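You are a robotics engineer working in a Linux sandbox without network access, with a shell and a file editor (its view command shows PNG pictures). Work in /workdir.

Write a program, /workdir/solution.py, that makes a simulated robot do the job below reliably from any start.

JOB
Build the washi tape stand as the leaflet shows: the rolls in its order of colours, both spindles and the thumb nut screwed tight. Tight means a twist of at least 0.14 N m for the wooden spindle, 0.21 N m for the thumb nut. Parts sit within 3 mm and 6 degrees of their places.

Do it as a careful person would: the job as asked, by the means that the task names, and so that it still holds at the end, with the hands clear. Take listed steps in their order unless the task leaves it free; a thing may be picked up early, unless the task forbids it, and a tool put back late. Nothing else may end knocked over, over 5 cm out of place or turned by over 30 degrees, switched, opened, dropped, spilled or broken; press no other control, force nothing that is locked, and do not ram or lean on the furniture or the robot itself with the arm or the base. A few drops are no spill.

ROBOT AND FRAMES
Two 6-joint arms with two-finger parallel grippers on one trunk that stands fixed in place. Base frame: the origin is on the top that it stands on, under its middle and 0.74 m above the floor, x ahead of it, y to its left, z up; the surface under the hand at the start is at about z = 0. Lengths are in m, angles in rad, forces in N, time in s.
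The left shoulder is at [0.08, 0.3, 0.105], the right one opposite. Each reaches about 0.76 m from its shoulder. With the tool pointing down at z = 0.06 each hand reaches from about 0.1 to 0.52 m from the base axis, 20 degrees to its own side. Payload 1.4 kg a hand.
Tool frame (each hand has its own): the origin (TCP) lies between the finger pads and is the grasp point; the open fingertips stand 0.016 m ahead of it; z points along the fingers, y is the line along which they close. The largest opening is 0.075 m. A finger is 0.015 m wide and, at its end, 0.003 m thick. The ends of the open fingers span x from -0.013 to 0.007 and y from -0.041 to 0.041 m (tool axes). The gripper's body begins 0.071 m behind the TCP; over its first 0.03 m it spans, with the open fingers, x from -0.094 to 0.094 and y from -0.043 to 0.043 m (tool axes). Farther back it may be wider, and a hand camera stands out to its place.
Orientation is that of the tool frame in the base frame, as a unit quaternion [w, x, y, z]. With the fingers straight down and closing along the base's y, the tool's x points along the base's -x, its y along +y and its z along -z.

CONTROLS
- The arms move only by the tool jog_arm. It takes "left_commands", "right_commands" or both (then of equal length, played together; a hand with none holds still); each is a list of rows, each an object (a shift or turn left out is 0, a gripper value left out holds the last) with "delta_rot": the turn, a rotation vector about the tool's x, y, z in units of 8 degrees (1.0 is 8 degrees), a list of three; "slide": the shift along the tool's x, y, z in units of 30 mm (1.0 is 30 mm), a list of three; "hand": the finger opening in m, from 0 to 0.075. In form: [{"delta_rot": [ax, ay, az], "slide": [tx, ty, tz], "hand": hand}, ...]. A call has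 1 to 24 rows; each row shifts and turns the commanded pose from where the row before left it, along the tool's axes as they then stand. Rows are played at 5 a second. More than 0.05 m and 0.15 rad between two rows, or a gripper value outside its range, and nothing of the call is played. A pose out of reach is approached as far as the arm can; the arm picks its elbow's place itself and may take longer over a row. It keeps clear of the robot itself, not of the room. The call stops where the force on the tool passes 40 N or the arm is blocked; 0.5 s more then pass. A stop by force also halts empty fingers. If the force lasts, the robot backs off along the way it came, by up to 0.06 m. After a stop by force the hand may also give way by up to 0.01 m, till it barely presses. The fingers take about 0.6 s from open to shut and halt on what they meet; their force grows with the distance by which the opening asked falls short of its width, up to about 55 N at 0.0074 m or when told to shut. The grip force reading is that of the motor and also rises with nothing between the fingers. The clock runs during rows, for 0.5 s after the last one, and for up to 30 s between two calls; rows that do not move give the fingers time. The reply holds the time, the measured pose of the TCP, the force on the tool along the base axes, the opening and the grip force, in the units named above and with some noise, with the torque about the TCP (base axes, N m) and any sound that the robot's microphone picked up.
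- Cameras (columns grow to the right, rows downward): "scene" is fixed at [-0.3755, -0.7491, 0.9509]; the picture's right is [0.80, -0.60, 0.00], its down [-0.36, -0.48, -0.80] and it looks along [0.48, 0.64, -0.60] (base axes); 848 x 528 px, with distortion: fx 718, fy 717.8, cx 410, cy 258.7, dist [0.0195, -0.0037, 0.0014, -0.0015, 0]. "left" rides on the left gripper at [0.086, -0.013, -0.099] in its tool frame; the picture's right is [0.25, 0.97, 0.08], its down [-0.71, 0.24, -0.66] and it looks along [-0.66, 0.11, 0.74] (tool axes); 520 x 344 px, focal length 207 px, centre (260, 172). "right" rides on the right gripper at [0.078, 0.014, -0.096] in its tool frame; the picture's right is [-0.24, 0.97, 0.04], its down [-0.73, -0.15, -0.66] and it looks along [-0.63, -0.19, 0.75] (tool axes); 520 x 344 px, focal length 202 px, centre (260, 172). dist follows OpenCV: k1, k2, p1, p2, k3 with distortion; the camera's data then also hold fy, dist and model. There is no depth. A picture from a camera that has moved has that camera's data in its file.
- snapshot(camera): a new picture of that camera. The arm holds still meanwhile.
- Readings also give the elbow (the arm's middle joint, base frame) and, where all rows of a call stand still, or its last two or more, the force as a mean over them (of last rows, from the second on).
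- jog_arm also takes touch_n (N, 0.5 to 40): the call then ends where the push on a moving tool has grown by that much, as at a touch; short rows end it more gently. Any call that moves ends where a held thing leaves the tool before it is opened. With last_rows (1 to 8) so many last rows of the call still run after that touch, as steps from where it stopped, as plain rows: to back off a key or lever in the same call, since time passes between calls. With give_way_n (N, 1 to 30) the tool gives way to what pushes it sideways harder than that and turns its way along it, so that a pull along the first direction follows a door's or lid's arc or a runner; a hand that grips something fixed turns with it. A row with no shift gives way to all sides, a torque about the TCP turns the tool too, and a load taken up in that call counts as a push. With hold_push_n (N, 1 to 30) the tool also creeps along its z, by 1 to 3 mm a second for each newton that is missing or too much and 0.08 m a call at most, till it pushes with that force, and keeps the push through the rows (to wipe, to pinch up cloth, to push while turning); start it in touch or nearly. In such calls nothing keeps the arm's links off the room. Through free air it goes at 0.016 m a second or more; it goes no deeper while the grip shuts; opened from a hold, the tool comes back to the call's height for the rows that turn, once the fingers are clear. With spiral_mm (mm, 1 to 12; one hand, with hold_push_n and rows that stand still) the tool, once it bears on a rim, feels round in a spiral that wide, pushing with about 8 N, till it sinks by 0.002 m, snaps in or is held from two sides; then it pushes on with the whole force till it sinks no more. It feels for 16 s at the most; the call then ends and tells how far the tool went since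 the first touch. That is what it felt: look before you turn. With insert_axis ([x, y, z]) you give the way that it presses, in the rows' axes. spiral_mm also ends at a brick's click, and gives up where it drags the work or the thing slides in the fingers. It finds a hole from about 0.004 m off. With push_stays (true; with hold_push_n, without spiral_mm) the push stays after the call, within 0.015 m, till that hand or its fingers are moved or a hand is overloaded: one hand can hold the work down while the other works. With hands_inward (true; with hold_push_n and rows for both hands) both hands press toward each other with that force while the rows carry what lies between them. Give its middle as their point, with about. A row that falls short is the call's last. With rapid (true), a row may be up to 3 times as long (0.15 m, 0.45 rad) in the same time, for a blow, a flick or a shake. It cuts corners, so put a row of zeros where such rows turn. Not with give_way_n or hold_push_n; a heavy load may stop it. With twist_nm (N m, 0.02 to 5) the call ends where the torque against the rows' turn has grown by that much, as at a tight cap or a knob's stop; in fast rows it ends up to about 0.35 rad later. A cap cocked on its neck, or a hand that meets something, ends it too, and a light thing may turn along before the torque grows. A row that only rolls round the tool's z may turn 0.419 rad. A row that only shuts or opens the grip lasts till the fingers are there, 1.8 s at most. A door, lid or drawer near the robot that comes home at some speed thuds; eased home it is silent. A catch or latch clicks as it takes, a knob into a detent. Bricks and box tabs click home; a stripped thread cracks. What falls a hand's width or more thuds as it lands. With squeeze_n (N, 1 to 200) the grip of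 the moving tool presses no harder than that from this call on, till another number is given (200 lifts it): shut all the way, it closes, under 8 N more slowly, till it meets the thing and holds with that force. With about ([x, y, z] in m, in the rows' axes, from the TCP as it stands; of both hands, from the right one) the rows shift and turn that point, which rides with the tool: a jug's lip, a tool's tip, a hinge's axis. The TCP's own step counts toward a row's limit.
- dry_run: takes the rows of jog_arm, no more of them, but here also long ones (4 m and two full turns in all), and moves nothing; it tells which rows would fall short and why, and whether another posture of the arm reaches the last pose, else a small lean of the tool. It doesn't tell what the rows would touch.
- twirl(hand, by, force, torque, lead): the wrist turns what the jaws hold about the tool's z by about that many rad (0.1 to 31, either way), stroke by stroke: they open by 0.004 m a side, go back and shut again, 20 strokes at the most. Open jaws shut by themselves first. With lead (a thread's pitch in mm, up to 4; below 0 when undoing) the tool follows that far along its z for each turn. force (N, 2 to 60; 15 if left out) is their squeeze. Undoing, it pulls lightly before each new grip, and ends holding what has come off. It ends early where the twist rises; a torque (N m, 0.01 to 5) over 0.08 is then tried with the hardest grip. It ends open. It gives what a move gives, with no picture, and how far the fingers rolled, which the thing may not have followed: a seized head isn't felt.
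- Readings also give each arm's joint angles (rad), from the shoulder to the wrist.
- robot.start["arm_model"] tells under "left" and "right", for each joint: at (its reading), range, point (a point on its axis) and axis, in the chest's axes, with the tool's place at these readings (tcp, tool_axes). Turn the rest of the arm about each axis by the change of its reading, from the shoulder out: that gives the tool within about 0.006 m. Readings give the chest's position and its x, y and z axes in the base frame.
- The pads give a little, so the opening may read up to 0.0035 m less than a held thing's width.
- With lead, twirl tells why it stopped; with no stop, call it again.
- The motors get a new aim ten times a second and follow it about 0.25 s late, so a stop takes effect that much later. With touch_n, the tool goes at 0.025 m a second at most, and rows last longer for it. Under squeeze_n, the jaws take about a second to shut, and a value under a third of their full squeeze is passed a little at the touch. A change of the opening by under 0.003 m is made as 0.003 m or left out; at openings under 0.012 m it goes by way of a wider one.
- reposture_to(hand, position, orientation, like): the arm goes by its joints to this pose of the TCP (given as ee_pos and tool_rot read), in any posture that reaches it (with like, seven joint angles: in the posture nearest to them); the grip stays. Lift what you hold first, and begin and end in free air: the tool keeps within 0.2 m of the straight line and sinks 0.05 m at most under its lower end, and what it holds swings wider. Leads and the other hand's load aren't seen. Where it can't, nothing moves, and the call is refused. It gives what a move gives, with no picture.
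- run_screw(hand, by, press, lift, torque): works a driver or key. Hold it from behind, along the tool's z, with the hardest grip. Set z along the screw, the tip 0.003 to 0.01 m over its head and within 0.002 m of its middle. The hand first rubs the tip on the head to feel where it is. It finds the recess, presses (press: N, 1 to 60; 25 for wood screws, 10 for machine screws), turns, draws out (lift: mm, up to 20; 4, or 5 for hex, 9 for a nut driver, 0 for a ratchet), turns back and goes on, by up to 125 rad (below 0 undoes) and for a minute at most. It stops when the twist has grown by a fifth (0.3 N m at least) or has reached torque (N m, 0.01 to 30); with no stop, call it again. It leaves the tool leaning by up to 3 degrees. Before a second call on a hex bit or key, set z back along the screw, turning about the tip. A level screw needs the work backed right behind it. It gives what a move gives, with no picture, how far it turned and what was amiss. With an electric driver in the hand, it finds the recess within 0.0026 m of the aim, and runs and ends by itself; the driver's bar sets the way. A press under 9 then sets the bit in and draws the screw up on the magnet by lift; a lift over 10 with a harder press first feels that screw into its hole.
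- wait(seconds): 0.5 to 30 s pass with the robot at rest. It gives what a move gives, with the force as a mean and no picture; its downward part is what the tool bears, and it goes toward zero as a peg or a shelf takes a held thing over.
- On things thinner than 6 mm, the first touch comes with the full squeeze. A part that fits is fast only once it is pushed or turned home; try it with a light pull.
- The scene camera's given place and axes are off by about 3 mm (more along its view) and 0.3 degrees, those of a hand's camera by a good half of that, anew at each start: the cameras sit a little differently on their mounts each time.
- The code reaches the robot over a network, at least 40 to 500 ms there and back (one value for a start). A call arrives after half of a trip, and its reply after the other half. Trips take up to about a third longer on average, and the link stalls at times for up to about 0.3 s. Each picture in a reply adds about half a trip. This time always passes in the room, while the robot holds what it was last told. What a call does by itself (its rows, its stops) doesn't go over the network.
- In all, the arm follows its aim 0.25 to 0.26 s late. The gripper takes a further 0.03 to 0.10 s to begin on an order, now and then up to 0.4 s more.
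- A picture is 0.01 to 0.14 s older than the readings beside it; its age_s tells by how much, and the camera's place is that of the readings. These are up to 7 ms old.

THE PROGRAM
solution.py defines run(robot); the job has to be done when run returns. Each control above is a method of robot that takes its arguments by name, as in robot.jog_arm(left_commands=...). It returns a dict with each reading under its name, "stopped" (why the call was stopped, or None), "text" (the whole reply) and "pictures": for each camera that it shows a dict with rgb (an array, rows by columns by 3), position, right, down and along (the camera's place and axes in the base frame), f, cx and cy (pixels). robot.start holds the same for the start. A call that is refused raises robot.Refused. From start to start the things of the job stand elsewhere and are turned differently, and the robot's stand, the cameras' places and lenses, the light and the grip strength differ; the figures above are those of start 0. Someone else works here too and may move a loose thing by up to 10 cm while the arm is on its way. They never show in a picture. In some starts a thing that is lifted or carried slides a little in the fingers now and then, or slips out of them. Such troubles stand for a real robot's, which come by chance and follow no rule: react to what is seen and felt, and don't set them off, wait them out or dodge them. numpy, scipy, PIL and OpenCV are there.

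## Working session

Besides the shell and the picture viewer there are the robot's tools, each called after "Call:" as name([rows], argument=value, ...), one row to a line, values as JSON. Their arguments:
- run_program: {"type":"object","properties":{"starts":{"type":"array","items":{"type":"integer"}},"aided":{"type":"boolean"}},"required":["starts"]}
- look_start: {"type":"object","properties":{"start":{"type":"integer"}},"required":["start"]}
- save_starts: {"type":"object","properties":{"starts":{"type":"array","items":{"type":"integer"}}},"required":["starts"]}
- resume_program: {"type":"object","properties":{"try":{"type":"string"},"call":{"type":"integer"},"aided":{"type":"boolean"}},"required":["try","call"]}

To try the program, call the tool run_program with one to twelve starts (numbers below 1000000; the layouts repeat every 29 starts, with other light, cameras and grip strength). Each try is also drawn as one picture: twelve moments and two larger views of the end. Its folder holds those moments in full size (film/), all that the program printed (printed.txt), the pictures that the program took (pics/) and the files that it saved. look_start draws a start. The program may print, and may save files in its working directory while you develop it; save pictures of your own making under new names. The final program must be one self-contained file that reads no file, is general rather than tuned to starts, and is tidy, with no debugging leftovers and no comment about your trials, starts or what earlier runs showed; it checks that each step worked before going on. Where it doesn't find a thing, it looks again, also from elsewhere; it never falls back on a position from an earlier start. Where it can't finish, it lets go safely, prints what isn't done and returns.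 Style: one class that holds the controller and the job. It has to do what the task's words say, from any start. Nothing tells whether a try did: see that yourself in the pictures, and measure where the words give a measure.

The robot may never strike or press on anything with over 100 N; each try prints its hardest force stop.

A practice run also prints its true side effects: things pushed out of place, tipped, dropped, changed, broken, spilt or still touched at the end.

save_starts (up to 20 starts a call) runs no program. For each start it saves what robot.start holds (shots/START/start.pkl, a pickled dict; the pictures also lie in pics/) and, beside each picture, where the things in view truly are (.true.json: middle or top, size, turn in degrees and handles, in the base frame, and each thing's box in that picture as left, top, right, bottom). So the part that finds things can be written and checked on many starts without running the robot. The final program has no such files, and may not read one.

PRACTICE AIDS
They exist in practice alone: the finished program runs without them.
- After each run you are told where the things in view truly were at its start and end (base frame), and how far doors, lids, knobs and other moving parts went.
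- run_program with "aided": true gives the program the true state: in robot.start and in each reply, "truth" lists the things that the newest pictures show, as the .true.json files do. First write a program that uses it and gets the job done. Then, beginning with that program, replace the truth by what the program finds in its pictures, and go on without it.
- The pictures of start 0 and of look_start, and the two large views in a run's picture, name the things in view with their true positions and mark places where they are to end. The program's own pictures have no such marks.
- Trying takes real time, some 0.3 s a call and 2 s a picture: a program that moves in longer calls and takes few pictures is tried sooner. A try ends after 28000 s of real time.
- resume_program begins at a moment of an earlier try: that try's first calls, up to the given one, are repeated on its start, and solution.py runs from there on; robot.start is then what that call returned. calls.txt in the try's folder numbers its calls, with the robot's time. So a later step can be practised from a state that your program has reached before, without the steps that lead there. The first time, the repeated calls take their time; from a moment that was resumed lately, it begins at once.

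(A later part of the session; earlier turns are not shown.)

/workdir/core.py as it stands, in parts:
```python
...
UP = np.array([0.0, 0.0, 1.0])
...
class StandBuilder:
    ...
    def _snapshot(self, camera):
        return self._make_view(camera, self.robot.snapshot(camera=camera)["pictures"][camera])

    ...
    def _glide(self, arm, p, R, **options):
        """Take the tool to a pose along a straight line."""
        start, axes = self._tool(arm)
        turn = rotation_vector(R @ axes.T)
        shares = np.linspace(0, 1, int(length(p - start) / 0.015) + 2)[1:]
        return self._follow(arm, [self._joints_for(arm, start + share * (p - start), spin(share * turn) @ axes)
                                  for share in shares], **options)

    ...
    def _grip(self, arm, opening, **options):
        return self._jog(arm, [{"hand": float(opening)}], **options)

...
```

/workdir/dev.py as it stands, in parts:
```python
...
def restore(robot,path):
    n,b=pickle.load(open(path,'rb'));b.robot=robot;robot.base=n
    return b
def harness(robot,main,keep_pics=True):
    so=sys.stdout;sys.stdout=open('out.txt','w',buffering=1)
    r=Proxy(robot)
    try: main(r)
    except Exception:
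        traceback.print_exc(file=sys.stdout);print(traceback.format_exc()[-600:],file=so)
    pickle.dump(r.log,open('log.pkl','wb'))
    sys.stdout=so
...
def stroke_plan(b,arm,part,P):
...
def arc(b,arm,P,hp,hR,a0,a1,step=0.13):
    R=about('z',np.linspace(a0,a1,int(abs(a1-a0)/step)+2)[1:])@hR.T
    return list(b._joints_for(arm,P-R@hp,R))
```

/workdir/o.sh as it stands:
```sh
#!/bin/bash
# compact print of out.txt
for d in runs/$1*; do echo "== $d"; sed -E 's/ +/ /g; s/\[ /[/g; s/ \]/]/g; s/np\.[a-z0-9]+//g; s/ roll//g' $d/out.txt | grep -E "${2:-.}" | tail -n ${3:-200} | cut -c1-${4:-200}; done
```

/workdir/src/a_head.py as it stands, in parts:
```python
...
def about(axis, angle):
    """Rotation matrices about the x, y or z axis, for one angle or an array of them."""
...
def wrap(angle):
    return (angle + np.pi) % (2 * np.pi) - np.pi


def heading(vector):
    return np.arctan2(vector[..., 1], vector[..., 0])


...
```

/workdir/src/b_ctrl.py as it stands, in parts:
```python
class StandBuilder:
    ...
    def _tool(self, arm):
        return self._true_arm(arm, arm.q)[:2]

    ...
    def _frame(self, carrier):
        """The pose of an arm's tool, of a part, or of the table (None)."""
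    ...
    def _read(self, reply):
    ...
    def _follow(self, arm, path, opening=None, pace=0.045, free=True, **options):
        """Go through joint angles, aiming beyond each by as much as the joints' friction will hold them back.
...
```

```bash
cd /workdir && ./o.sh 014 "^[0-9]|^ t |test|first|stroke|^\[|Error|File"
```

```text
== runs/014_start4
[383.36 -63.52 7.6] [-0.1 -0.3 0.6]
[382.53 -63.17 -0.04]
[-1.19 4.93 27.93] [([0.343, 0.129, 0.065], 3.0), ([0.347, 0.172, 0.049], -94.0)]
0 n 7 [1.61 1.06 29.6] -> [0.34 2.35 25.32] [-1.4 1.2 3.1]
1 n 7 [-3.84 4.3 30.57] -> [-4.68 5.43 25.39] [-0.2 1.4 3.4]
2 n 7 [-0.14 -4.14 29.49] -> [-0.86 -3.1 25.2] [-0.6 0.1 2.4]
3 n 1 [2.78 0.05 30.07] -> [1.2 1.13 24.97] [-2.1 1. 0.8]
4 n 3 [-0.04 2.59 30.07] -> [-1.08 3.6 24.58] [-3. 1.2 2.8]
5 n 7 [-2.63 0.29 30.] -> [-3.85 1.25 24.63] [-2. 1.8 2.2]
6 n 3 [-0.28 -2.75 29.62] -> [-1.96 -1.66 24.34] [-1.9 1.3 1.6]
7 n 7 [1.49 -0.39 30.84] -> [0.02 -0.48 21.16] [-0.5 0. -0.6]
8 n 7 [0.37 1.04 30.61] -> [-1.21 2.08 23.89] [-2.4 3.3 2.1]
9 n 7 [-2.08 0.13 29.42] -> [-2.62 0.89 23.74] [-1.3 1.6 1.9]
10 n 2 [-0.09 -1.33 29.86] -> [-1.27 -0.14 23.55] [-1.8 1. 0.2]
11 n 7 [0.28 0.25 29.36] -> [-0.85 1.65 23.37] [-0.2 0.8 1.6]
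[([0.343, 0.125, 0.062], 1.0), ([0.347, 0.172, 0.049], -94.0)]
stroke 12 14 0.0
first # 141 t 140.2 None tcp [345.78 125.55 81.63] F [1.2, -1.0, -0.2] M [-0.02, -0.01, 0.01] gap 0.0268 26.4
[2.3 1.66 28.65]
test [0, 0, 0.005] [3.73 0.21 37.1] [0.4 0.3 -1.7]
test [0, 0.008, 0.003] [3.84 9.39 34.93] [0.4 -2.4 -0.4]
test [0, 0, 0] [3.39 2.95 28.85] [-1.7 0.7 -1.6]
0 z 24.0 False [([0.347, 0.172, 0.049], -94.0)]
 t 153.2 short 0.008 [0.66 -2.18 2.45] [0.4 -1.6 0.3] [-0.01, 0.02, 0.02] 0.0 35.2
1 z 24.0 False [([0.347, 0.172, 0.049], -94.0)]
 t 163.6 short 0.006 [0.96 -0.88 1.96] [-0.1 -1.1 -0.5] [0.02, -0.03, 0.07] 0.0 25.9
2 z 24.0 False [([0.347, 0.172, 0.049], -94.0)]
 t 173.8 short 0.004 [0.03 -0.01 1.53] [1.8 -1.6 1.2] [0.02, 0.02, 0.0] 0.0 32.4
3 z 24.0 False [([0.347, 0.172, 0.049], -94.0)]
 t 184.0 short 0.005 [1.62 -0.04 1.36] [1.5 -1.5 1.] [-0.02, 0.06, 0.02] 0.0 32.2
4 z 24.0 False [([0.347, 0.172, 0.049], -94.0)]
 t 194.3 short 0.009 [0.77 -0.48 0.61] [0.2 -0.6 0.] [0.01, 0.0, 0.04] 0.0 31.8
5 z 24.0 False [([0.347, 0.172, 0.049], -94.0)]
 t 204.7 short 0.007 [-1. -0.8 0.73] [2.2 -1.5 1.3] [-0.01, 0.01, -0.03] 0.0 25.5
6 z 24.0 False [([0.347, 0.172, 0.049], -94.0)]
 t 215.1 short 0.007 [-0.04 -0.68 0.79] [1.2 -0.9 0.] [0.0, 0.01, 0.02] 0.0 30.9
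7 z 24.0 False [([0.347, 0.172, 0.049], -94.0)]
 t 225.4 short 0.007 [0.21 -1.06 0.33] [-0.2 0.2 -0.5] [-0.03, 0.02, 0.02] 0.0 32.0
8 z 24.0 False [([0.347, 0.172, 0.049], -94.0)]
 t 236.1 short 0.011 [1.24 -1.31 0.45] [1. -1.1 -0.2] [0.04, 0.04, 0.03] 0.0 31.2
9 z 24.0 False [([0.347, 0.172, 0.049], -94.0)]
 t 246.7 short 0.006 [-0.38 -0.97 0.25] [-0.7 0.7 0.5] [-0.04, -0.03, -0.01] 0.0 25.9
10 z 24.0 False [([0.347, 0.172, 0.049], -94.0)]
 t 257.3 short 0.008 [-0.14 -0.89 -0.04] [1.9 -1.3 -0.2] [-0.01, -0.04, 0.04] 0.0 2.3
11 z 24.0 False [([0.347, 0.172, 0.049], -94.0)]
 t 267.9 short 0.006 [0.82 -0.59 0.5] [1.7 -1.5 0.4] [0.01, 0.01, 0.04] 0.0 31.6
12 z 24.0 False [([0.347, 0.172, 0.049], -94.0)]
 t 278.7 short 0.002 [0.23 -1.39 0.49] [2.5 -1.8 -0.1] [0.01, 0.01, 0.03] 0.0 31.8
13 z 24.0 False [([0.347, 0.172, 0.049], -94.0)]
 t 289.4 short 0.006 [-0.94 -0.1 -0.38] [2.1 -3. 0.2] [0.01, -0.03, 0.0] 0.0 2.1
14 z 24.0 False [([0.347, 0.172, 0.049], -94.0)]
 t 300.1 short 0.006 [-0.24 -1.17 -0.13] [1.4 -0.8 -0.1] [0.04, 0.03, 0.02] 0.0 26.1
15 z 24.0 False [([0.347, 0.172, 0.049], -94.0)]
 t 310.7 short 0.008 [-0.24 -0.21 -1.4] [0.8 -1.6 -0.8] [-0.04, 0.01, 0.04] 0.0 31.1
16 z 24.0 False [([0.347, 0.172, 0.049], -94.0)]
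 t 321.4 short 0.012 [0.68 -0.92 0.07] [1.7 -1.8 0.3] [0.06, 0.04, 0.02] 0.0 1.9
17 z 24.0 False [([0.347, 0.172, 0.049], -94.0)]
 t 331.8 short 0.012 [-0.48 -0.69 -0.11] [0.6 -0.5 0.] [-0.03, 0.0, 0.02] 0.0 25.6
18 z 24.0 False [([0.347, 0.172, 0.049], -94.0)]
 t 342.2 short 0.003 [0.23 -0.81 0.55] [0.6 -0.5 -0.2] [-0.01, 0.0, 0.02] 0.0 31.4
19 z 24.0 False [([0.347, 0.172, 0.049], -94.0)]
 t 352.7 short 0.007 [-0.04 -0.45 -0.23] [1.3 -1.5 0.1] [0.04, 0.05, 0.01] 0.0 31.3
20 z 24.0 False [([0.347, 0.172, 0.049], -94.0)]
 t 363.1 short 0.005 [-0.45 -0.71 -0.72] [0.5 -1. 0.1] [0.0, -0.01, 0.03] 0.0 25.6
21 z 24.0 False [([0.347, 0.172, 0.049], -94.0)]
 t 373.7 short 0.013 [-0. -0.49 -0.45] [1.3 -0.3 1.] [0.02, 0.06, 0.02] 0.0 31.3
22 z 24.0 False [([0.347, 0.172, 0.049], -94.0)]
 t 384.2 short 0.005 [-0.15 -0.51 -0.29] [0.5 -1.9 0.6] [0.0, 0.01, 0.02] 0.0 26.7
23 z 24.0 False [([0.347, 0.172, 0.049], -94.0)]
 t 394.7 short 0.009 [0.77 -0.92 -0.24] [1.3 -0.8 0.6] [0.06, 0.04, 0.02] 0.0 26.0
24 z 24.0 False [([0.347, 0.172, 0.049], -94.0)]
 t 405.5 short 0.007 [0.49 -0.93 -0.62] [2.2 -2.1 0.3] [0.01, 0.04, -0.01] 0.0 31.8
== runs/014_start8
[4.06 -0.97 105.13] [([0.331, 0.3, 0.107], -29.0), ([0.33, 0.302, 0.045], -80.0)]
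0 n 7 [4.17 -0.47 104.89] -> [4.88 -0.74 99.34] [-1. 0. 3.9]
1 n 7 [-0.86 4.25 104.9] -> [-1.65 4.99 98.65] [-2.1 -0.7 4.]
2 n 4 [-1.66 -3. 104.19] -> [-2.22 -3.6 98.71] [-0.3 0.1 1.9]
3 n 3 [2.84 -0.14 104.6] -> [2.71 -0.34 98.4] [-2.1 -0.1 2.3]
4 n 2 [0.18 2.7 103.81] -> [-0.23 2.42 98.] [-2.1 0.4 0.3]
5 n 2 [-2.22 0.27 104.15] -> [-2.94 0.03 97.61] [-1.9 0.7 1.1]
6 n 7 [1.51 -2.72 105.07] -> [0.69 -2.6 97.43] [-3.6 0.9 2.5]
7 n 2 [1.96 0.06 104.68] -> [1.61 0.74 95.73] [-0.3 0.2 0.4]
8 n 4 [0.37 1.44 104.81] -> [-0.6 1.61 96.69] [0. -0.6 4.9]
9 n 7 [-2.08 0.53 104.72] -> [-3.3 0.34 96.32] [-1.6 -0.2 -0.6]
10 n 4 [0.14 -1.34 104.89] -> [-0.65 -1.29 95.8] [-2.3 0.7 2.6]
11 n 3 [0.09 0.04 104.55] -> [-0.14 0.24 95.28] [0.1 -0.7 0.1]
[([0.328, 0.301, 0.102], -30.0), ([0.33, 0.302, 0.045], -80.0)]
stroke 17 16 0.0
first # 106 t 99.2 None tcp [329.89 304.44 111.67] F [1.9, 0.7, -1.3] M [0.04, 0.0, 0.06] gap 0.0269 27.4
[-1.07 0.32 93.74]
test [0, 0, 0.005] [-1.41 0.15 94.19] [1.1 0.6 -6.2]
test [0, 0.008, 0.003] [-1.23 0.2 94.14] [1.3 -3.5 -1.]
test [0, 0, 0] [-0.57 -0.98 93.17] [-1.4 1.1 -1.7]
0 z 99.4 True [([0.329, 0.302, 0.099], -153.0), ([0.329, 0.302, 0.045], -80.0)]
 t 112.1 short 0.015 [-0.36 -0.31 1.24] [2.4 0.3 -0.5] [-0.06, -0.11, 0.08] 0.0272 15.0
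1 z 98.8 True [([0.329, 0.302, 0.099], -29.0), ([0.329, 0.302, 0.045], -80.0)]
 t 122.6 short 0.008 [0.23 -0.19 1.24] [1.2 -0.6 -0.1] [-0.04, -0.06, 0.06] 0.0272 9.5
2 z 98.1 True [([0.329, 0.302, 0.098], 97.0), ([0.329, 0.302, 0.045], -80.0)]
 t 133.6 short 0.011 [0.97 0.4 0.15] [0.3 -0.4 -0.1] [0.02, 0.02, 0.09] 0.0269 16.9
3 z 97.7 True [([0.329, 0.302, 0.097], -136.0), ([0.329, 0.302, 0.045], -80.0)]
 t 144.2 short 0.009 [-0.73 -1.66 0.86] [0.2 2. 0.3] [-0.12, -0.14, 0.06] 0.0269 12.7
4 z 96.8 True [([0.329, 0.302, 0.097], -14.0), ([0.329, 0.302, 0.045], -80.0)]
 t 154.9 short 0.008 [2.25 -1.07 1.05] [2.7 0.1 -0.4] [-0.03, 0.04, 0.04] 0.0269 15.3
5 z 96.2 True [([0.329, 0.302, 0.096], 108.0), ([0.329, 0.302, 0.045], -80.0)]
 t 165.7 short 0.001 [0.02 -0.78 1.15] [2.2 -0.7 0.7] [-0.01, -0.02, 0.05] 0.0269 12.4
6 z 95.6 True [([0.329, 0.302, 0.095], -130.0), ([0.329, 0.302, 0.045], -80.0)]
 t 176.3 short 0.003 [-0.23 -1.87 0.58] [2.2 0.3 0.3] [-0.01, -0.12, 0.03] 0.0272 13.5
7 z 95.1 True [([0.329, 0.302, 0.095], -7.0), ([0.329, 0.302, 0.045], -80.0)]
 t 186.9 short -0.001 [1.31 -0.4 1.17] [2. 0. 1.8] [0.01, 0.04, 0.05] 0.0272 11.2
8 z 94.6 True [([0.329, 0.302, 0.094], 115.0), ([0.329, 0.302, 0.045], -80.0)]
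 t 198.9 short 0.008 [-0.7 -1.37 -0.58] [1.3 -1. 0.1] [-0.01, -0.05, 0.13] 0.0272 11.5
9 z 94.1 True [([0.329, 0.302, 0.094], -22.0), ([0.329, 0.302, 0.045], -80.0)]
 t 212.3 short 0.010 [-0.53 -2.04 -0.84] [2.4 -1.5 1.3] [0.06, 0.11, 0.02] 0.0275 12.6
10 z 94.2 True [([0.329, 0.302, 0.094], -24.0), ([0.329, 0.302, 0.045], -80.0)]
 t 225.7 short 0.009 [1.02 -2.39 0.7] [2.6 -1.4 0.7] [0.05, 0.07, 0.08] 0.0275 12.4
11 z 93.8 True [([0.329, 0.302, 0.094], -24.0), ([0.329, 0.302, 0.045], -80.0)]
 t 237.8 short 0.010 [-0.27 -2.41 0.15] [0. -0.3 1.1] [0.01, -0.08, 0.08] 0.0275 11.2
12 z 94.0 True [([0.329, 0.302, 0.094], -25.0), ([0.329, 0.302, 0.045], -80.0)]
 t 250.1 short 0.007 [-0.23 -1.57 -1.19] [1.1 -1.7 0.4] [0.01, -0.04, 0.11] 0.0275 12.2
13 z 93.9 True [([0.329, 0.302, 0.094], -29.0), ([0.329, 0.302, 0.045], -80.0)]
 t 263.2 short 0.020 [0.23 -1.89 0.23] [0.6 -0.6 1.5] [-0.04, 0.01, 0.15] 0.0275 14.5
```

```bash
cd /workdir && ls runs/014_start8/ck*; cat > solution.py <<'EOF'
import sys,glob; sys.path.insert(0,'/workdir')
from dev import *
def main(r):
    b=restore(r,glob.glob(f'/workdir/runs/014_start8/ck_*seated.pkl')[0]);arm=b.left;part=b.nut;b._read(r.start)
    def T(): return [(x['centre'],x['yaw']) for x in r.truth if 'nut' in x['name'] or 'base' in x['name']]
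    P=b._frame(part)[0];hp,hR,a0,a1=stroke_plan(b,arm,part,P)
    def ang(): return (a0+a1)/2+wrap(heading((b._tool(arm)[1]@hR)[:,0])-(a0+a1)/2)
    def rep(tag,a):
        l=r.last;b._snapshot('left');print(tag,'short %.3f'%(ang()-a),arm.force,l['left_moment'][2],arm.gap,l['left_finger_force'],T(),[x[:60] for x in l['text'].split('\n') if not x.startswith(('left','right','chest','time'))])
    b._grip(arm,0.04);a=a0-0.5
    b._follow(arm,arc(b,arm,P,hp,hR,ang(),a,0.27),rapid=True)
    b._grip(arm,0,squeeze_n=200);rep('grip',a)
    for k in range(8):
        b._follow(arm,arc(b,arm,P,hp,hR,a,a-0.025),free=False);a-=0.025;rep('step',a)
    for k in range(8):
        b._follow(arm,arc(b,arm,P-0.014*UP,hp,hR,a,a-0.04),free=False);a-=0.04;rep('press',a)
    b._follow(arm,arc(b,arm,P-0.014*UP,hp,hR,a,a-0.6,0.05),free=False);a-=0.6;rep('long',a)
    b._grip(arm,0.04);b._follow(arm,arc(b,arm,P,hp,hR,a,a+0.01));b._grip(arm,0,squeeze_n=200)
    p,R=b._tool(arm)
    b._glide(arm,p+0.03*UP,R,free=False);b._read(r.wait(seconds=1));rep('lift',a)
    R=about('z',0.0)@R
    b._glide(arm,p+[-0.07,0,0.03],R,free=False,pace=0.01);b._glide(arm,p+[-0.07,0,0.0],R,free=False,pace=0.01);rep('moved',a)
    b._grip(arm,0.05);b._glide(arm,p+[-0.07,0,0.04],R)
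def run(robot): harness(robot,main)
EOF
```

```text
runs/014_start8/ck_179_seated.pkl
```

Call:
resume_program(try="014_start8", call=179, aided=true)

```text
start 8: the program ran to its end; ended at 299 s after 49 calls; force stops 0; side effects: none; picture: runs/015_start8/film.png
truly, at the start (base frame, m): iron stand base middle [0.33, 0.302, 0.045], turned -80.0 degrees; brass tube middle [0.241, 0.16, 0.026], turned -116.0 degrees; red dotty washi roll middle [0.325, 0.02, 0.002], turned 93.0 degrees; orange dotty washi roll middle [0.118, 0.511, 0.002], turned -73.0 degrees; yellow dotty washi roll middle [0.337, 0.536, 0.002], turned 77.0 degrees; green dotty washi roll middle [0.11, -0.01, 0.002], turned 49.0 degrees; teal dotty washi roll middle [0.311, 0.484, 0.002], turned 54.0 degrees; blue dotty washi roll middle [0.423, 0.344, 0.002], turned 10.0 degrees; purple dotty washi roll middle [0.421, 0.061, 0.002], turned -132.0 degrees; pink dotty washi roll middle [0.206, 0.126, 0.002], turned 142.0 degrees; keeper bar middle [0.141, 0.371, -0.001], turned 86.0 degrees; wooden spindle middle [0.336, 0.149, 0.008], turned 21.0 degrees; wooden spindle middle [0.449, 0.243, 0.008], turned -85.0 degrees; thumb nut middle [0.181, 0.201, 0.001], turned -179.0 degrees; starry backing board middle [0.381, -0.246, 0.01], turned -94.0 degrees; shaker plaque leaflet middle [0.571, -0.3, 0.127], turned -94.0 degrees
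truly, at the end (base frame, m): iron stand base middle [0.265, 0.302, 0.045], turned -81.0 degrees; brass tube middle [0.241, 0.16, 0.026], turned -116.0 degrees; red dotty washi roll middle [0.325, 0.02, 0.002], turned 93.0 degrees; orange dotty washi roll middle [0.118, 0.511, 0.002], turned -73.0 degrees; yellow dotty washi roll middle [0.337, 0.536, 0.002], turned 77.0 degrees; green dotty washi roll middle [0.11, -0.01, 0.002], turned 49.0 degrees; teal dotty washi roll middle [0.311, 0.484, 0.002], turned 54.0 degrees; blue dotty washi roll middle [0.423, 0.344, 0.002], turned 10.0 degrees; purple dotty washi roll middle [0.421, 0.061, 0.002], turned -132.0 degrees; pink dotty washi roll middle [0.206, 0.126, 0.002], turned 142.0 degrees; keeper bar middle [0.141, 0.371, -0.001], turned 86.0 degrees; wooden spindle middle [0.336, 0.149, 0.008], turned 21.0 degrees; wooden spindle middle [0.449, 0.243, 0.008], turned -85.0 degrees; thumb nut middle [0.265, 0.302, 0.094], turned -38.0 degrees; clear pane middle [0.276, -0.444, 0.01], turned -94.0 degrees; thick spacer frame middle [0.186, -0.437, 0.013], turned -94.0 degrees
```

```bash
cd /workdir && ./o.sh 015 . 40 260
```

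```text
== runs/015_start8
stroke 17 16 0.0
grip short -0.005 [1.24 0.3 1.18] 0.0 0.0269 60.1 [([0.329, 0.302, 0.045], -80.0), ([0.329, 0.302, 0.094], -30.0)] []
step short 0.013 [-2.8 -1.7 -0.2] 0.31 0.0269 59.8 [([0.329, 0.302, 0.045], -80.0), ([0.329, 0.302, 0.094], -30.0)] []
step short 0.025 [-1.6 -2.1 -0.3] 0.28 0.0269 59.9 [([0.329, 0.302, 0.045], -80.0), ([0.329, 0.302, 0.094], -31.0)] []
step short 0.033 [-1.3 -0.6 -0.5] 0.27 0.0269 60.0 [([0.329, 0.302, 0.045], -80.0), ([0.329, 0.302, 0.094], -32.0)] []
step short 0.028 [-3.5 -0.6 0.] 0.34 0.0269 59.5 [([0.329, 0.302, 0.045], -80.0), ([0.329, 0.302, 0.094], -33.0)] []
step short 0.029 [-3.3 -1. 0.2] 0.31 0.0269 60.0 [([0.33, 0.302, 0.045], -80.0), ([0.33, 0.302, 0.094], -34.0)] []
step short 0.027 [-2.3 -1.2 -2.8] 0.32 0.0269 60.3 [([0.329, 0.302, 0.045], -81.0), ([0.329, 0.302, 0.094], -36.0)] []
step short 0.026 [-2.2 -0.3 0.7] 0.26 0.0269 60.3 [([0.329, 0.302, 0.045], -81.0), ([0.329, 0.302, 0.094], -38.0)] []
step short 0.029 [-2. 0.1 -0.9] 0.3 0.0269 60.4 [([0.329, 0.302, 0.045], -81.0), ([0.329, 0.302, 0.094], -38.0)] []
press short 0.033 [0.2 -0.4 11.1] 0.31 0.0269 59.6 [([0.329, 0.302, 0.045], -81.0), ([0.329, 0.302, 0.094], -38.0)] []
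press short 0.038 [0.1 0.6 11.3] 0.34 0.0269 59.7 [([0.329, 0.302, 0.045], -81.0), ([0.329, 0.302, 0.094], -38.0)] []
press short 0.044 [-0.8 0.8 11.2] 0.25 0.0269 59.7 [([0.329, 0.302, 0.045], -81.0), ([0.329, 0.302, 0.094], -38.0)] []
press short 0.029 [-0.3 0.9 11.5] 0.22 0.0265 59.8 [([0.329, 0.302, 0.045], -81.0), ([0.329, 0.302, 0.094], -37.0)] []
press short 0.028 [-0.4 0.6 10.7] 0.18 0.0265 60.1 [([0.329, 0.302, 0.045], -81.0), ([0.329, 0.302, 0.094], -37.0)] []
press short 0.039 [-0.1 0.6 10.5] 0.23 0.0262 60.3 [([0.329, 0.302, 0.045], -81.0), ([0.329, 0.302, 0.094], -38.0)] []
press short 0.048 [-0.3 0.9 9.9] 0.41 0.0262 60.3 [([0.329, 0.302, 0.045], -81.0), ([0.329, 0.302, 0.094], -38.0)] []
press short 0.060 [-1.3 0.5 10.9] 0.46 0.0262 59.7 [([0.329, 0.302, 0.045], -81.0), ([0.329, 0.302, 0.094], -38.0)] []
long short 0.086 [-3.7 0.4 6.3] 0.67 0.0262 59.5 [([0.329, 0.302, 0.045], -81.0), ([0.329, 0.302, 0.094], -38.0)] []
lift short 0.009 [-1.38 0.17 -14.7] -0.02 0.0269 60.3 [([0.333, 0.305, 0.055], -81.0), ([0.333, 0.304, 0.104], -38.0)] []
moved short 0.001 [2.3 -0.2 1.8] 0.05 0.0269 59.9 [([0.265, 0.302, 0.045], -81.0), ([0.265, 0.302, 0.094], -38.0)] []
```

```bash
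cd /workdir && ls && wc -l src/*.py dev.py && cat src/a_head.py
```

```text
__pycache__
build.py
c1.py
c2.py
c3.py
c4.py
c5.py
core.py
d1.py
d2.py
d3.py
d4.py
dev.py
f1.py
f2.py
lib0.py
mont.py
o.sh
pics
plot.py
runs
sh.py
shots
solution.py
src
start0
tmp
tr.py
v1.py
v2.py
v3.py
v4.py
v5.py
v6.py
vis0.py
  277 src/a_head.py
  274 src/b_ctrl.py
  173 src/c_see.py
  136 src/e_move.py
  123 dev.py
  983 total
"""Builds the washi tape stand of the leaflet.

The parts are found by fitting their outlines to the pictures. One Kalman filter holds the parts' poses together with
the errors of the arms' readings and of the cameras' mounts, so that every picture also calibrates the robot.
All poses are in the table frame: the base frame, shifted so that the table top is z = 0.
"""
from types import SimpleNamespace as Record

import cv2
import numpy as np
from scipy.spatial.transform import Rotation

# The kit, in metres.
PLATE_HALF = (0.080, 0.035)
PLATE_TOP = 0.018
ROD_TOP = 0.1015
STUD_TOP = 0.027
STUD_OFFSET = 0.048
SPINDLE_RADIUS = 0.014
SPINDLE_SHOULDER = 0.064
SPINDLE_LENGTH = 0.073
TUBE_RADIUS = 0.007
TUBE_LENGTH = 0.0645
ROLL_RADIUS = 0.022
ROLL_HEIGHT = 0.015
BAR_HALF = (0.065, 0.014)
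BAR_HEIGHT = 0.010
NUT_RADIUS = 0.0132
NUT_HEIGHT = 0.014
SPINDLE_TWIST = 0.14
NUT_TWIST = 0.21

# The leaflet's rolls from the bottom up, as (left, right) for someone who faces the label on the base.
ROLL_LAYERS = (("red", "teal"), ("orange", "blue"), ("yellow", "purple"), ("green", "pink"))
# Hues in degrees, in a picture that is balanced so that the table is grey.
HUES = {"red": 3, "orange": 26, "yellow": 52, "green": 124, "teal": 182, "blue": 227, "purple": 273, "pink": 337,
        "wood": 35, "brass": 43}

UP = np.array([0.0, 0.0, 1.0])
TOOL_DOWN = np.diag([-1.0, 1.0, -1.0])
FINGERTIP = 0.016
FULL_OPENING = 0.075
# The point between the pads, in the tool frame, that is put on a part's axis.
PINCH = np.array([-0.001, 0.0, 0.009])
# For each kind of part: its width in the jaws, how high up it is pinched, and how hard (N).
GRIPS = {"spindle": Record(width=0.028, height=0.050, squeeze=30), "tube": Record(width=0.014, height=0.040, squeeze=30),
         "roll": Record(width=0.044, height=0.0105, squeeze=18), "bar": Record(width=0.028, height=0.0085, squeeze=40),
         "nut": Record(width=0.0265, height=0.0095, squeeze=30)}
# By how much each joint trails its aim through friction, and the play of the first joint (rad).
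JOINT_LAG = np.array([0.004, 0.008, 0.01, 0.009, 0.007, 0.007])
SHOULDER_PLAY = 0.002

# An arm's share of the filter state, and the spread of each entry before anything has been seen.
OFFSET, STAND, MOUNT, FLEX, SLACK = slice(0, 6), slice(6, 12), slice(12, 18), slice(18, 24), slice(24, 30)
ARM_SPREAD = np.array([0.02, 0.02, 0.03, 0.05, 0.05, 0.08] + [0.01] * 3 + [0.015] * 3 + [0.002] * 3 + [0.004] * 3
                      + [1e-6, 0.001, 0.002, 0.006, 0.006, 0.008] + [0.001, 0.0007, 0.0007, 0.0015, 0.0015, 0.0015])
SCENE_SPREAD = np.array([0.004, 0.004, 0.008, 0.006, 0.006, 0.006])


def spin(vector):
    """The rotation matrix of a rotation vector."""
    return Rotation.from_rotvec(np.array(vector, float)).as_matrix()


def rotation_vector(matrix):
    return Rotation.from_matrix(matrix).as_rotvec()


def about(axis, angle):
    """Rotation matrices about the x, y or z axis, for one angle or an array of them."""
    k = "xyz".index(axis)
    i, j = (k + 1) % 3, (k + 2) % 3
    matrix = np.zeros(np.shape(angle) + (3, 3))
    matrix[..., k, k] = 1
    matrix[..., i, i] = matrix[..., j, j] = np.cos(angle)
    matrix[..., j, i] = np.sin(angle)
    matrix[..., i, j] = -np.sin(angle)
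    return matrix


def length(vectors):
    return np.sqrt(np.einsum("...i,...i", vectors, vectors))


def unit(vectors):
    return vectors / (length(vectors)[..., None] + 1e-12)


def wrap(angle):
    return (angle + np.pi) % (2 * np.pi) - np.pi


def heading(vector):
    return np.arctan2(vector[..., 1], vector[..., 0])


def align(a, b):
    """The shortest rotation that takes the unit vector a to b."""
    axis = np.cross(a, b)
    return spin(unit(axis) * np.arctan2(length(axis), a @ b))


def twists(origin, axes, point):
    """How `point` shifts and turns as a frame at `origin` shifts along and turns about its `axes` (6 x 6)."""
    return np.block([[axes, np.cross(axes.T, point - origin).T], [np.zeros((3, 3)), axes]])


def sweep(profile, half=(0.0, 0.0), at=0.0, marked=()):
    """Edge samples of the surface that a (radius, height) profile sweeps round an upright axis or a rectangle.

    A row holds the point, its stretch of the edge, the normals of the two faces that meet there, and the way in which
    the colour fades across the edge. That last is set only at the `marked` corners of the profile, which show even
    where they are no part of the silhouette.
    """
    centres, angles = [], []
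    corners = np.array([[1, 1], [-1, 1], [-1, -1], [1, -1], [1, 1]]) * half
    for k in range(4):
        for angle in np.linspace(0, np.pi / 2, 3 if half[0] else 12, endpoint=False):
            centres.append(corners[k])
            angles.append(k * np.pi / 2 + angle)
        for share in np.linspace(0, 1, int(length(corners[k + 1] - corners[k]) / 0.003), endpoint=False):
            centres.append(corners[k] + share * (corners[k + 1] - corners[k]))
            angles.append((k + 1) * np.pi / 2)
    centres = np.c_[centres, np.zeros(len(angles))] + [at, 0, 0]
    radial = np.c_[np.cos(angles), np.sin(angles), np.zeros(len(angles))]
    profile = np.array(profile, float)
    slopes = unit(np.diff(profile, axis=0))
    rings = [centres + r * radial + z * UP for r, z in profile]
    faces = [dz * radial - dr * UP for dr, dz in slopes]
    rows = []
    for i in range(1, len(profile) - 1):
        stretch = (np.roll(rings[i], -1, 0) - np.roll(rings[i], 1, 0)) / 2
        wall = faces[i] if abs(slopes[i, 1]) > abs(slopes[i - 1, 1]) else faces[i - 1]
        rows.append(np.stack([rings[i], stretch, faces[i - 1], faces[i], unit(wall * [1, 1, 0]) * (i in marked)], 1))
    for i, face in enumerate(faces):
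        count = int(np.ceil((profile[i + 1, 1] - profile[i, 1]) / 0.003)) if slopes[i, 1] > 0.1 else 0
        sides = unit(face + np.roll(face, 1, 0)), unit(face + np.roll(face, -1, 0))
        for k in range(count):
            stretch = (rings[i + 1] - rings[i]) / count
            rows.append(np.stack([rings[i] + (k + 0.5) * stretch, stretch, *sides, 0 * face], 1))
    return np.concatenate(rows)


def hole(radius, height, at=0.0):
    """The rim of a darker or paler disc in a top face."""
    return sweep([(radius + 0.001, height), (radius, height), (0, height - 0.0001)], at=at, marked=[1])


def solid(low, high, radius, half=(0.0, 0.0), at=(0.0, 0.0), bore=-1.0):
    """An upright cylinder, ring or box."""
    return Record(low=low, high=high, radius=radius, half=np.array(half), at=np.array(at), bore=bore)


def distance_to(solids, points):
    """The signed distance from points to the nearest of some solids."""
    nearest = np.full(points.shape[:-1], np.inf)
    for body in solids:
        beyond = np.abs(points[..., :2] - body.at) - body.half
        out = length(np.maximum(beyond, 0)) + np.minimum(np.maximum(beyond[..., 0], beyond[..., 1]), 0)
        side = np.maximum(out - body.radius, body.bore - out)
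        end = np.maximum(body.low - points[..., 2], points[..., 2] - body.high)
        inside = np.minimum(np.maximum(side, end), 0)
        nearest = np.minimum(nearest, np.hypot(np.maximum(side, 0), np.maximum(end, 0)) + inside)
    return nearest


def shape(edges, solids):
    edges = np.concatenate(edges)
    height = max(body.high for body in solids)
    middle = UP * height / 2
    return Record(edges=edges, solids=solids, height=height, middle=middle, size=length(edges[:, 0] - middle).max())


def drum(radius, height, **options):
    return sweep([(radius - 0.001, 0), (radius, 0), (radius, height), (radius - 0.001, height)], **options)


# Each part has its origin in the middle of its underside, as it sits in the finished stand.
SHAPES = {
    "base": shape([sweep([(-0.001, 0.003), (0, 0.003), (0, PLATE_TOP), (-0.001, PLATE_TOP)], half=PLATE_HALF)],
                  [solid(0.003, PLATE_TOP, 0, PLATE_HALF), solid(0, ROD_TOP, 0.003),
                   solid(0, STUD_TOP, 0.003, at=(STUD_OFFSET, 0)), solid(0, STUD_TOP, 0.003, at=(-STUD_OFFSET, 0))]),
    "spindle": shape([sweep([(0.0035, 0.001), (0.0035, 0), (SPINDLE_RADIUS, 0), (SPINDLE_RADIUS, 0.060),
                             (0.011, SPINDLE_SHOULDER), (0.0035, SPINDLE_SHOULDER), (0.0035, 0.0715),
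                             (0.002, SPINDLE_LENGTH), (0, SPINDLE_LENGTH)], marked=[1])],
                     [solid(0, 0.060, SPINDLE_RADIUS), solid(0, SPINDLE_SHOULDER, 0.011),
                      solid(0, SPINDLE_LENGTH, 0.0035)]),
    "tube": shape([drum(TUBE_RADIUS, TUBE_LENGTH), hole(0.003, TUBE_LENGTH)], [solid(0, TUBE_LENGTH, TUBE_RADIUS)]),
    "roll": shape([drum(ROLL_RADIUS, ROLL_HEIGHT, marked=[2]), hole(0.0165, ROLL_HEIGHT)],
                  [solid(0, ROLL_HEIGHT, ROLL_RADIUS, bore=0.015)]),
    "bar": shape([drum(0, BAR_HEIGHT, half=BAR_HALF), hole(0.003, BAR_HEIGHT),
                  hole(0.0043, BAR_HEIGHT, STUD_OFFSET), hole(0.0043, BAR_HEIGHT, -STUD_OFFSET)],
                 [solid(0, BAR_HEIGHT, 0, BAR_HALF)]),
    "nut": shape([drum(NUT_RADIUS, NUT_HEIGHT), hole(0.0028, NUT_HEIGHT)], [solid(0, NUT_HEIGHT, NUT_RADIUS)]),
}


def finger_section(z):
    """A finger's thickness and how far it flares toward the tool's -x, at a place along the tool's z."""
    thickness = np.interp(z, [-0.045, -0.0075, FINGERTIP], [0.0255, 0.008, 0.003])
    flare = np.interp(z, [-0.055, -0.04, -0.02, 0, FINGERTIP], [0.09, 0.055, 0.03, 0.014, 0.005])
    return thickness, flare


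def inside_gripper(points, gap, margin):
    """Whether points in the tool frame lie in the fingers or in the gripper's body."""
    x, y, z = points[..., 0], np.abs(points[..., 1]), points[..., 2]
    thickness, flare = finger_section(z)
    finger = (z < FINGERTIP + margin) & (y > gap / 2 - margin) & (y < gap / 2 + thickness + margin)
    body = (z < -0.057 + margin) & (y < 0.045 + margin)
    return (finger | body) & (x < 0.007 + margin) & (x > -flare - margin)


def gripper_hull(gap, side):
    """Balls that cover a gripper with its camera and wrist, as rows of (x, y, z, radius) in the tool frame."""
    balls = [(-0.044, 0, z, 0.05) for z in (-0.12, -0.16, -0.2)]
    balls += [(0.084 + u, -0.014 * side + y, -0.104 + u, 0.02) for u in (-0.03, -0.01, 0.01) for y in (-0.012, 0.012)]
    balls += [(x, y, -0.064, 0.009) for x in np.linspace(-0.088, 0.004, 9) for y in np.linspace(-0.039, 0.039, 8)]
    for z in (FINGERTIP, 0.008, 0, -0.009, -0.018, -0.027, -0.036, -0.045, -0.054):
        thickness, flare = min(0.003 + 0.37 * (FINGERTIP - z), 0.026), 0.005 + 1.22 * (FINGERTIP - z)
        across = gap / 2 + np.linspace(0, thickness, 2 + (thickness > 0.012))
        balls += [(x, y, z, 0.04 * (FINGERTIP - z)) for x in np.linspace(-flare, 0.006, int(flare / 0.009) + 2)
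                  for y in np.r_[across, -across]]
    return np.array(balls)


def project(view, points):
    """The pixels (column, row) at which a view shows points."""
    local = (points - view.p) @ view.R
    flat = local[..., :2] / np.maximum(local[..., 2:], 1e-3)
    if view.dist is not None:
        k1, k2, p1, p2, k3 = view.dist
        x, y = flat[..., 0], flat[..., 1]
        r2 = np.minimum(x * x + y * y, 2.0)
        gain = 1 + r2 * (k1 + r2 * (k2 + r2 * k3))
        flat = np.stack([x * gain + 2 * p1 * x * y + p2 * (r2 + 2 * x * x),
                         y * gain + p1 * (r2 + 2 * y * y) + 2 * p2 * x * y], -1)
    return flat * view.focal + view.centre


def cast(view, pixels, height):
    """Where the rays through pixels meet a level plane."""
    flat = (pixels - view.centre) / view.focal
    for _ in range(1 if view.dist is None else 3):
        rays = np.concatenate([flat, np.ones_like(flat[..., :1])], -1) @ view.R.T
        flat = flat + (pixels - project(view, view.p + rays)) / view.focal
    return view.p + rays * (height - view.p[2]) / np.minimum(rays[..., 2:], -0.02)


def pixel_motion(view, points, origin):
    """How the pixels of points move as their body shifts, and turns about `origin` (n x 2 x 6)."""
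    local = (points - view.p) @ view.R
    depth = np.maximum(local[:, 2], 1e-3)[:, None, None]
    shift = (view.R.T[:2] - local[:, :2, None] / depth * view.R.T[2]) * view.focal[:, None] / depth
    return np.concatenate([shift, np.cross((points - origin)[:, None], shift)], -1)


def in_frame(view, pixels, margin=3):
    return ((pixels > margin) & (pixels < np.array(view.image.shape[1::-1]) - 1 - margin)).all(-1)


def sample(image, pixels):
    """An image's values at a two-dimensional array of pixels."""
    return cv2.remap(image, np.clip(pixels, -9, 9999).astype(np.float32), None, cv2.INTER_LINEAR,
                     borderMode=cv2.BORDER_REPLICATE)


def chroma(colours):
    """Colours as complex numbers whose angle is the hue; grey is zero."""
    return colours @ np.exp(2j * np.pi / 3 * np.arange(3)).astype(np.complex64)


def hue_error(tints, colour):
    """How many degrees the hues of some chroma values lie from a named colour."""
    return np.abs(np.degrees(np.angle(tints * np.exp(-1j * np.radians(HUES[colour])))))
```

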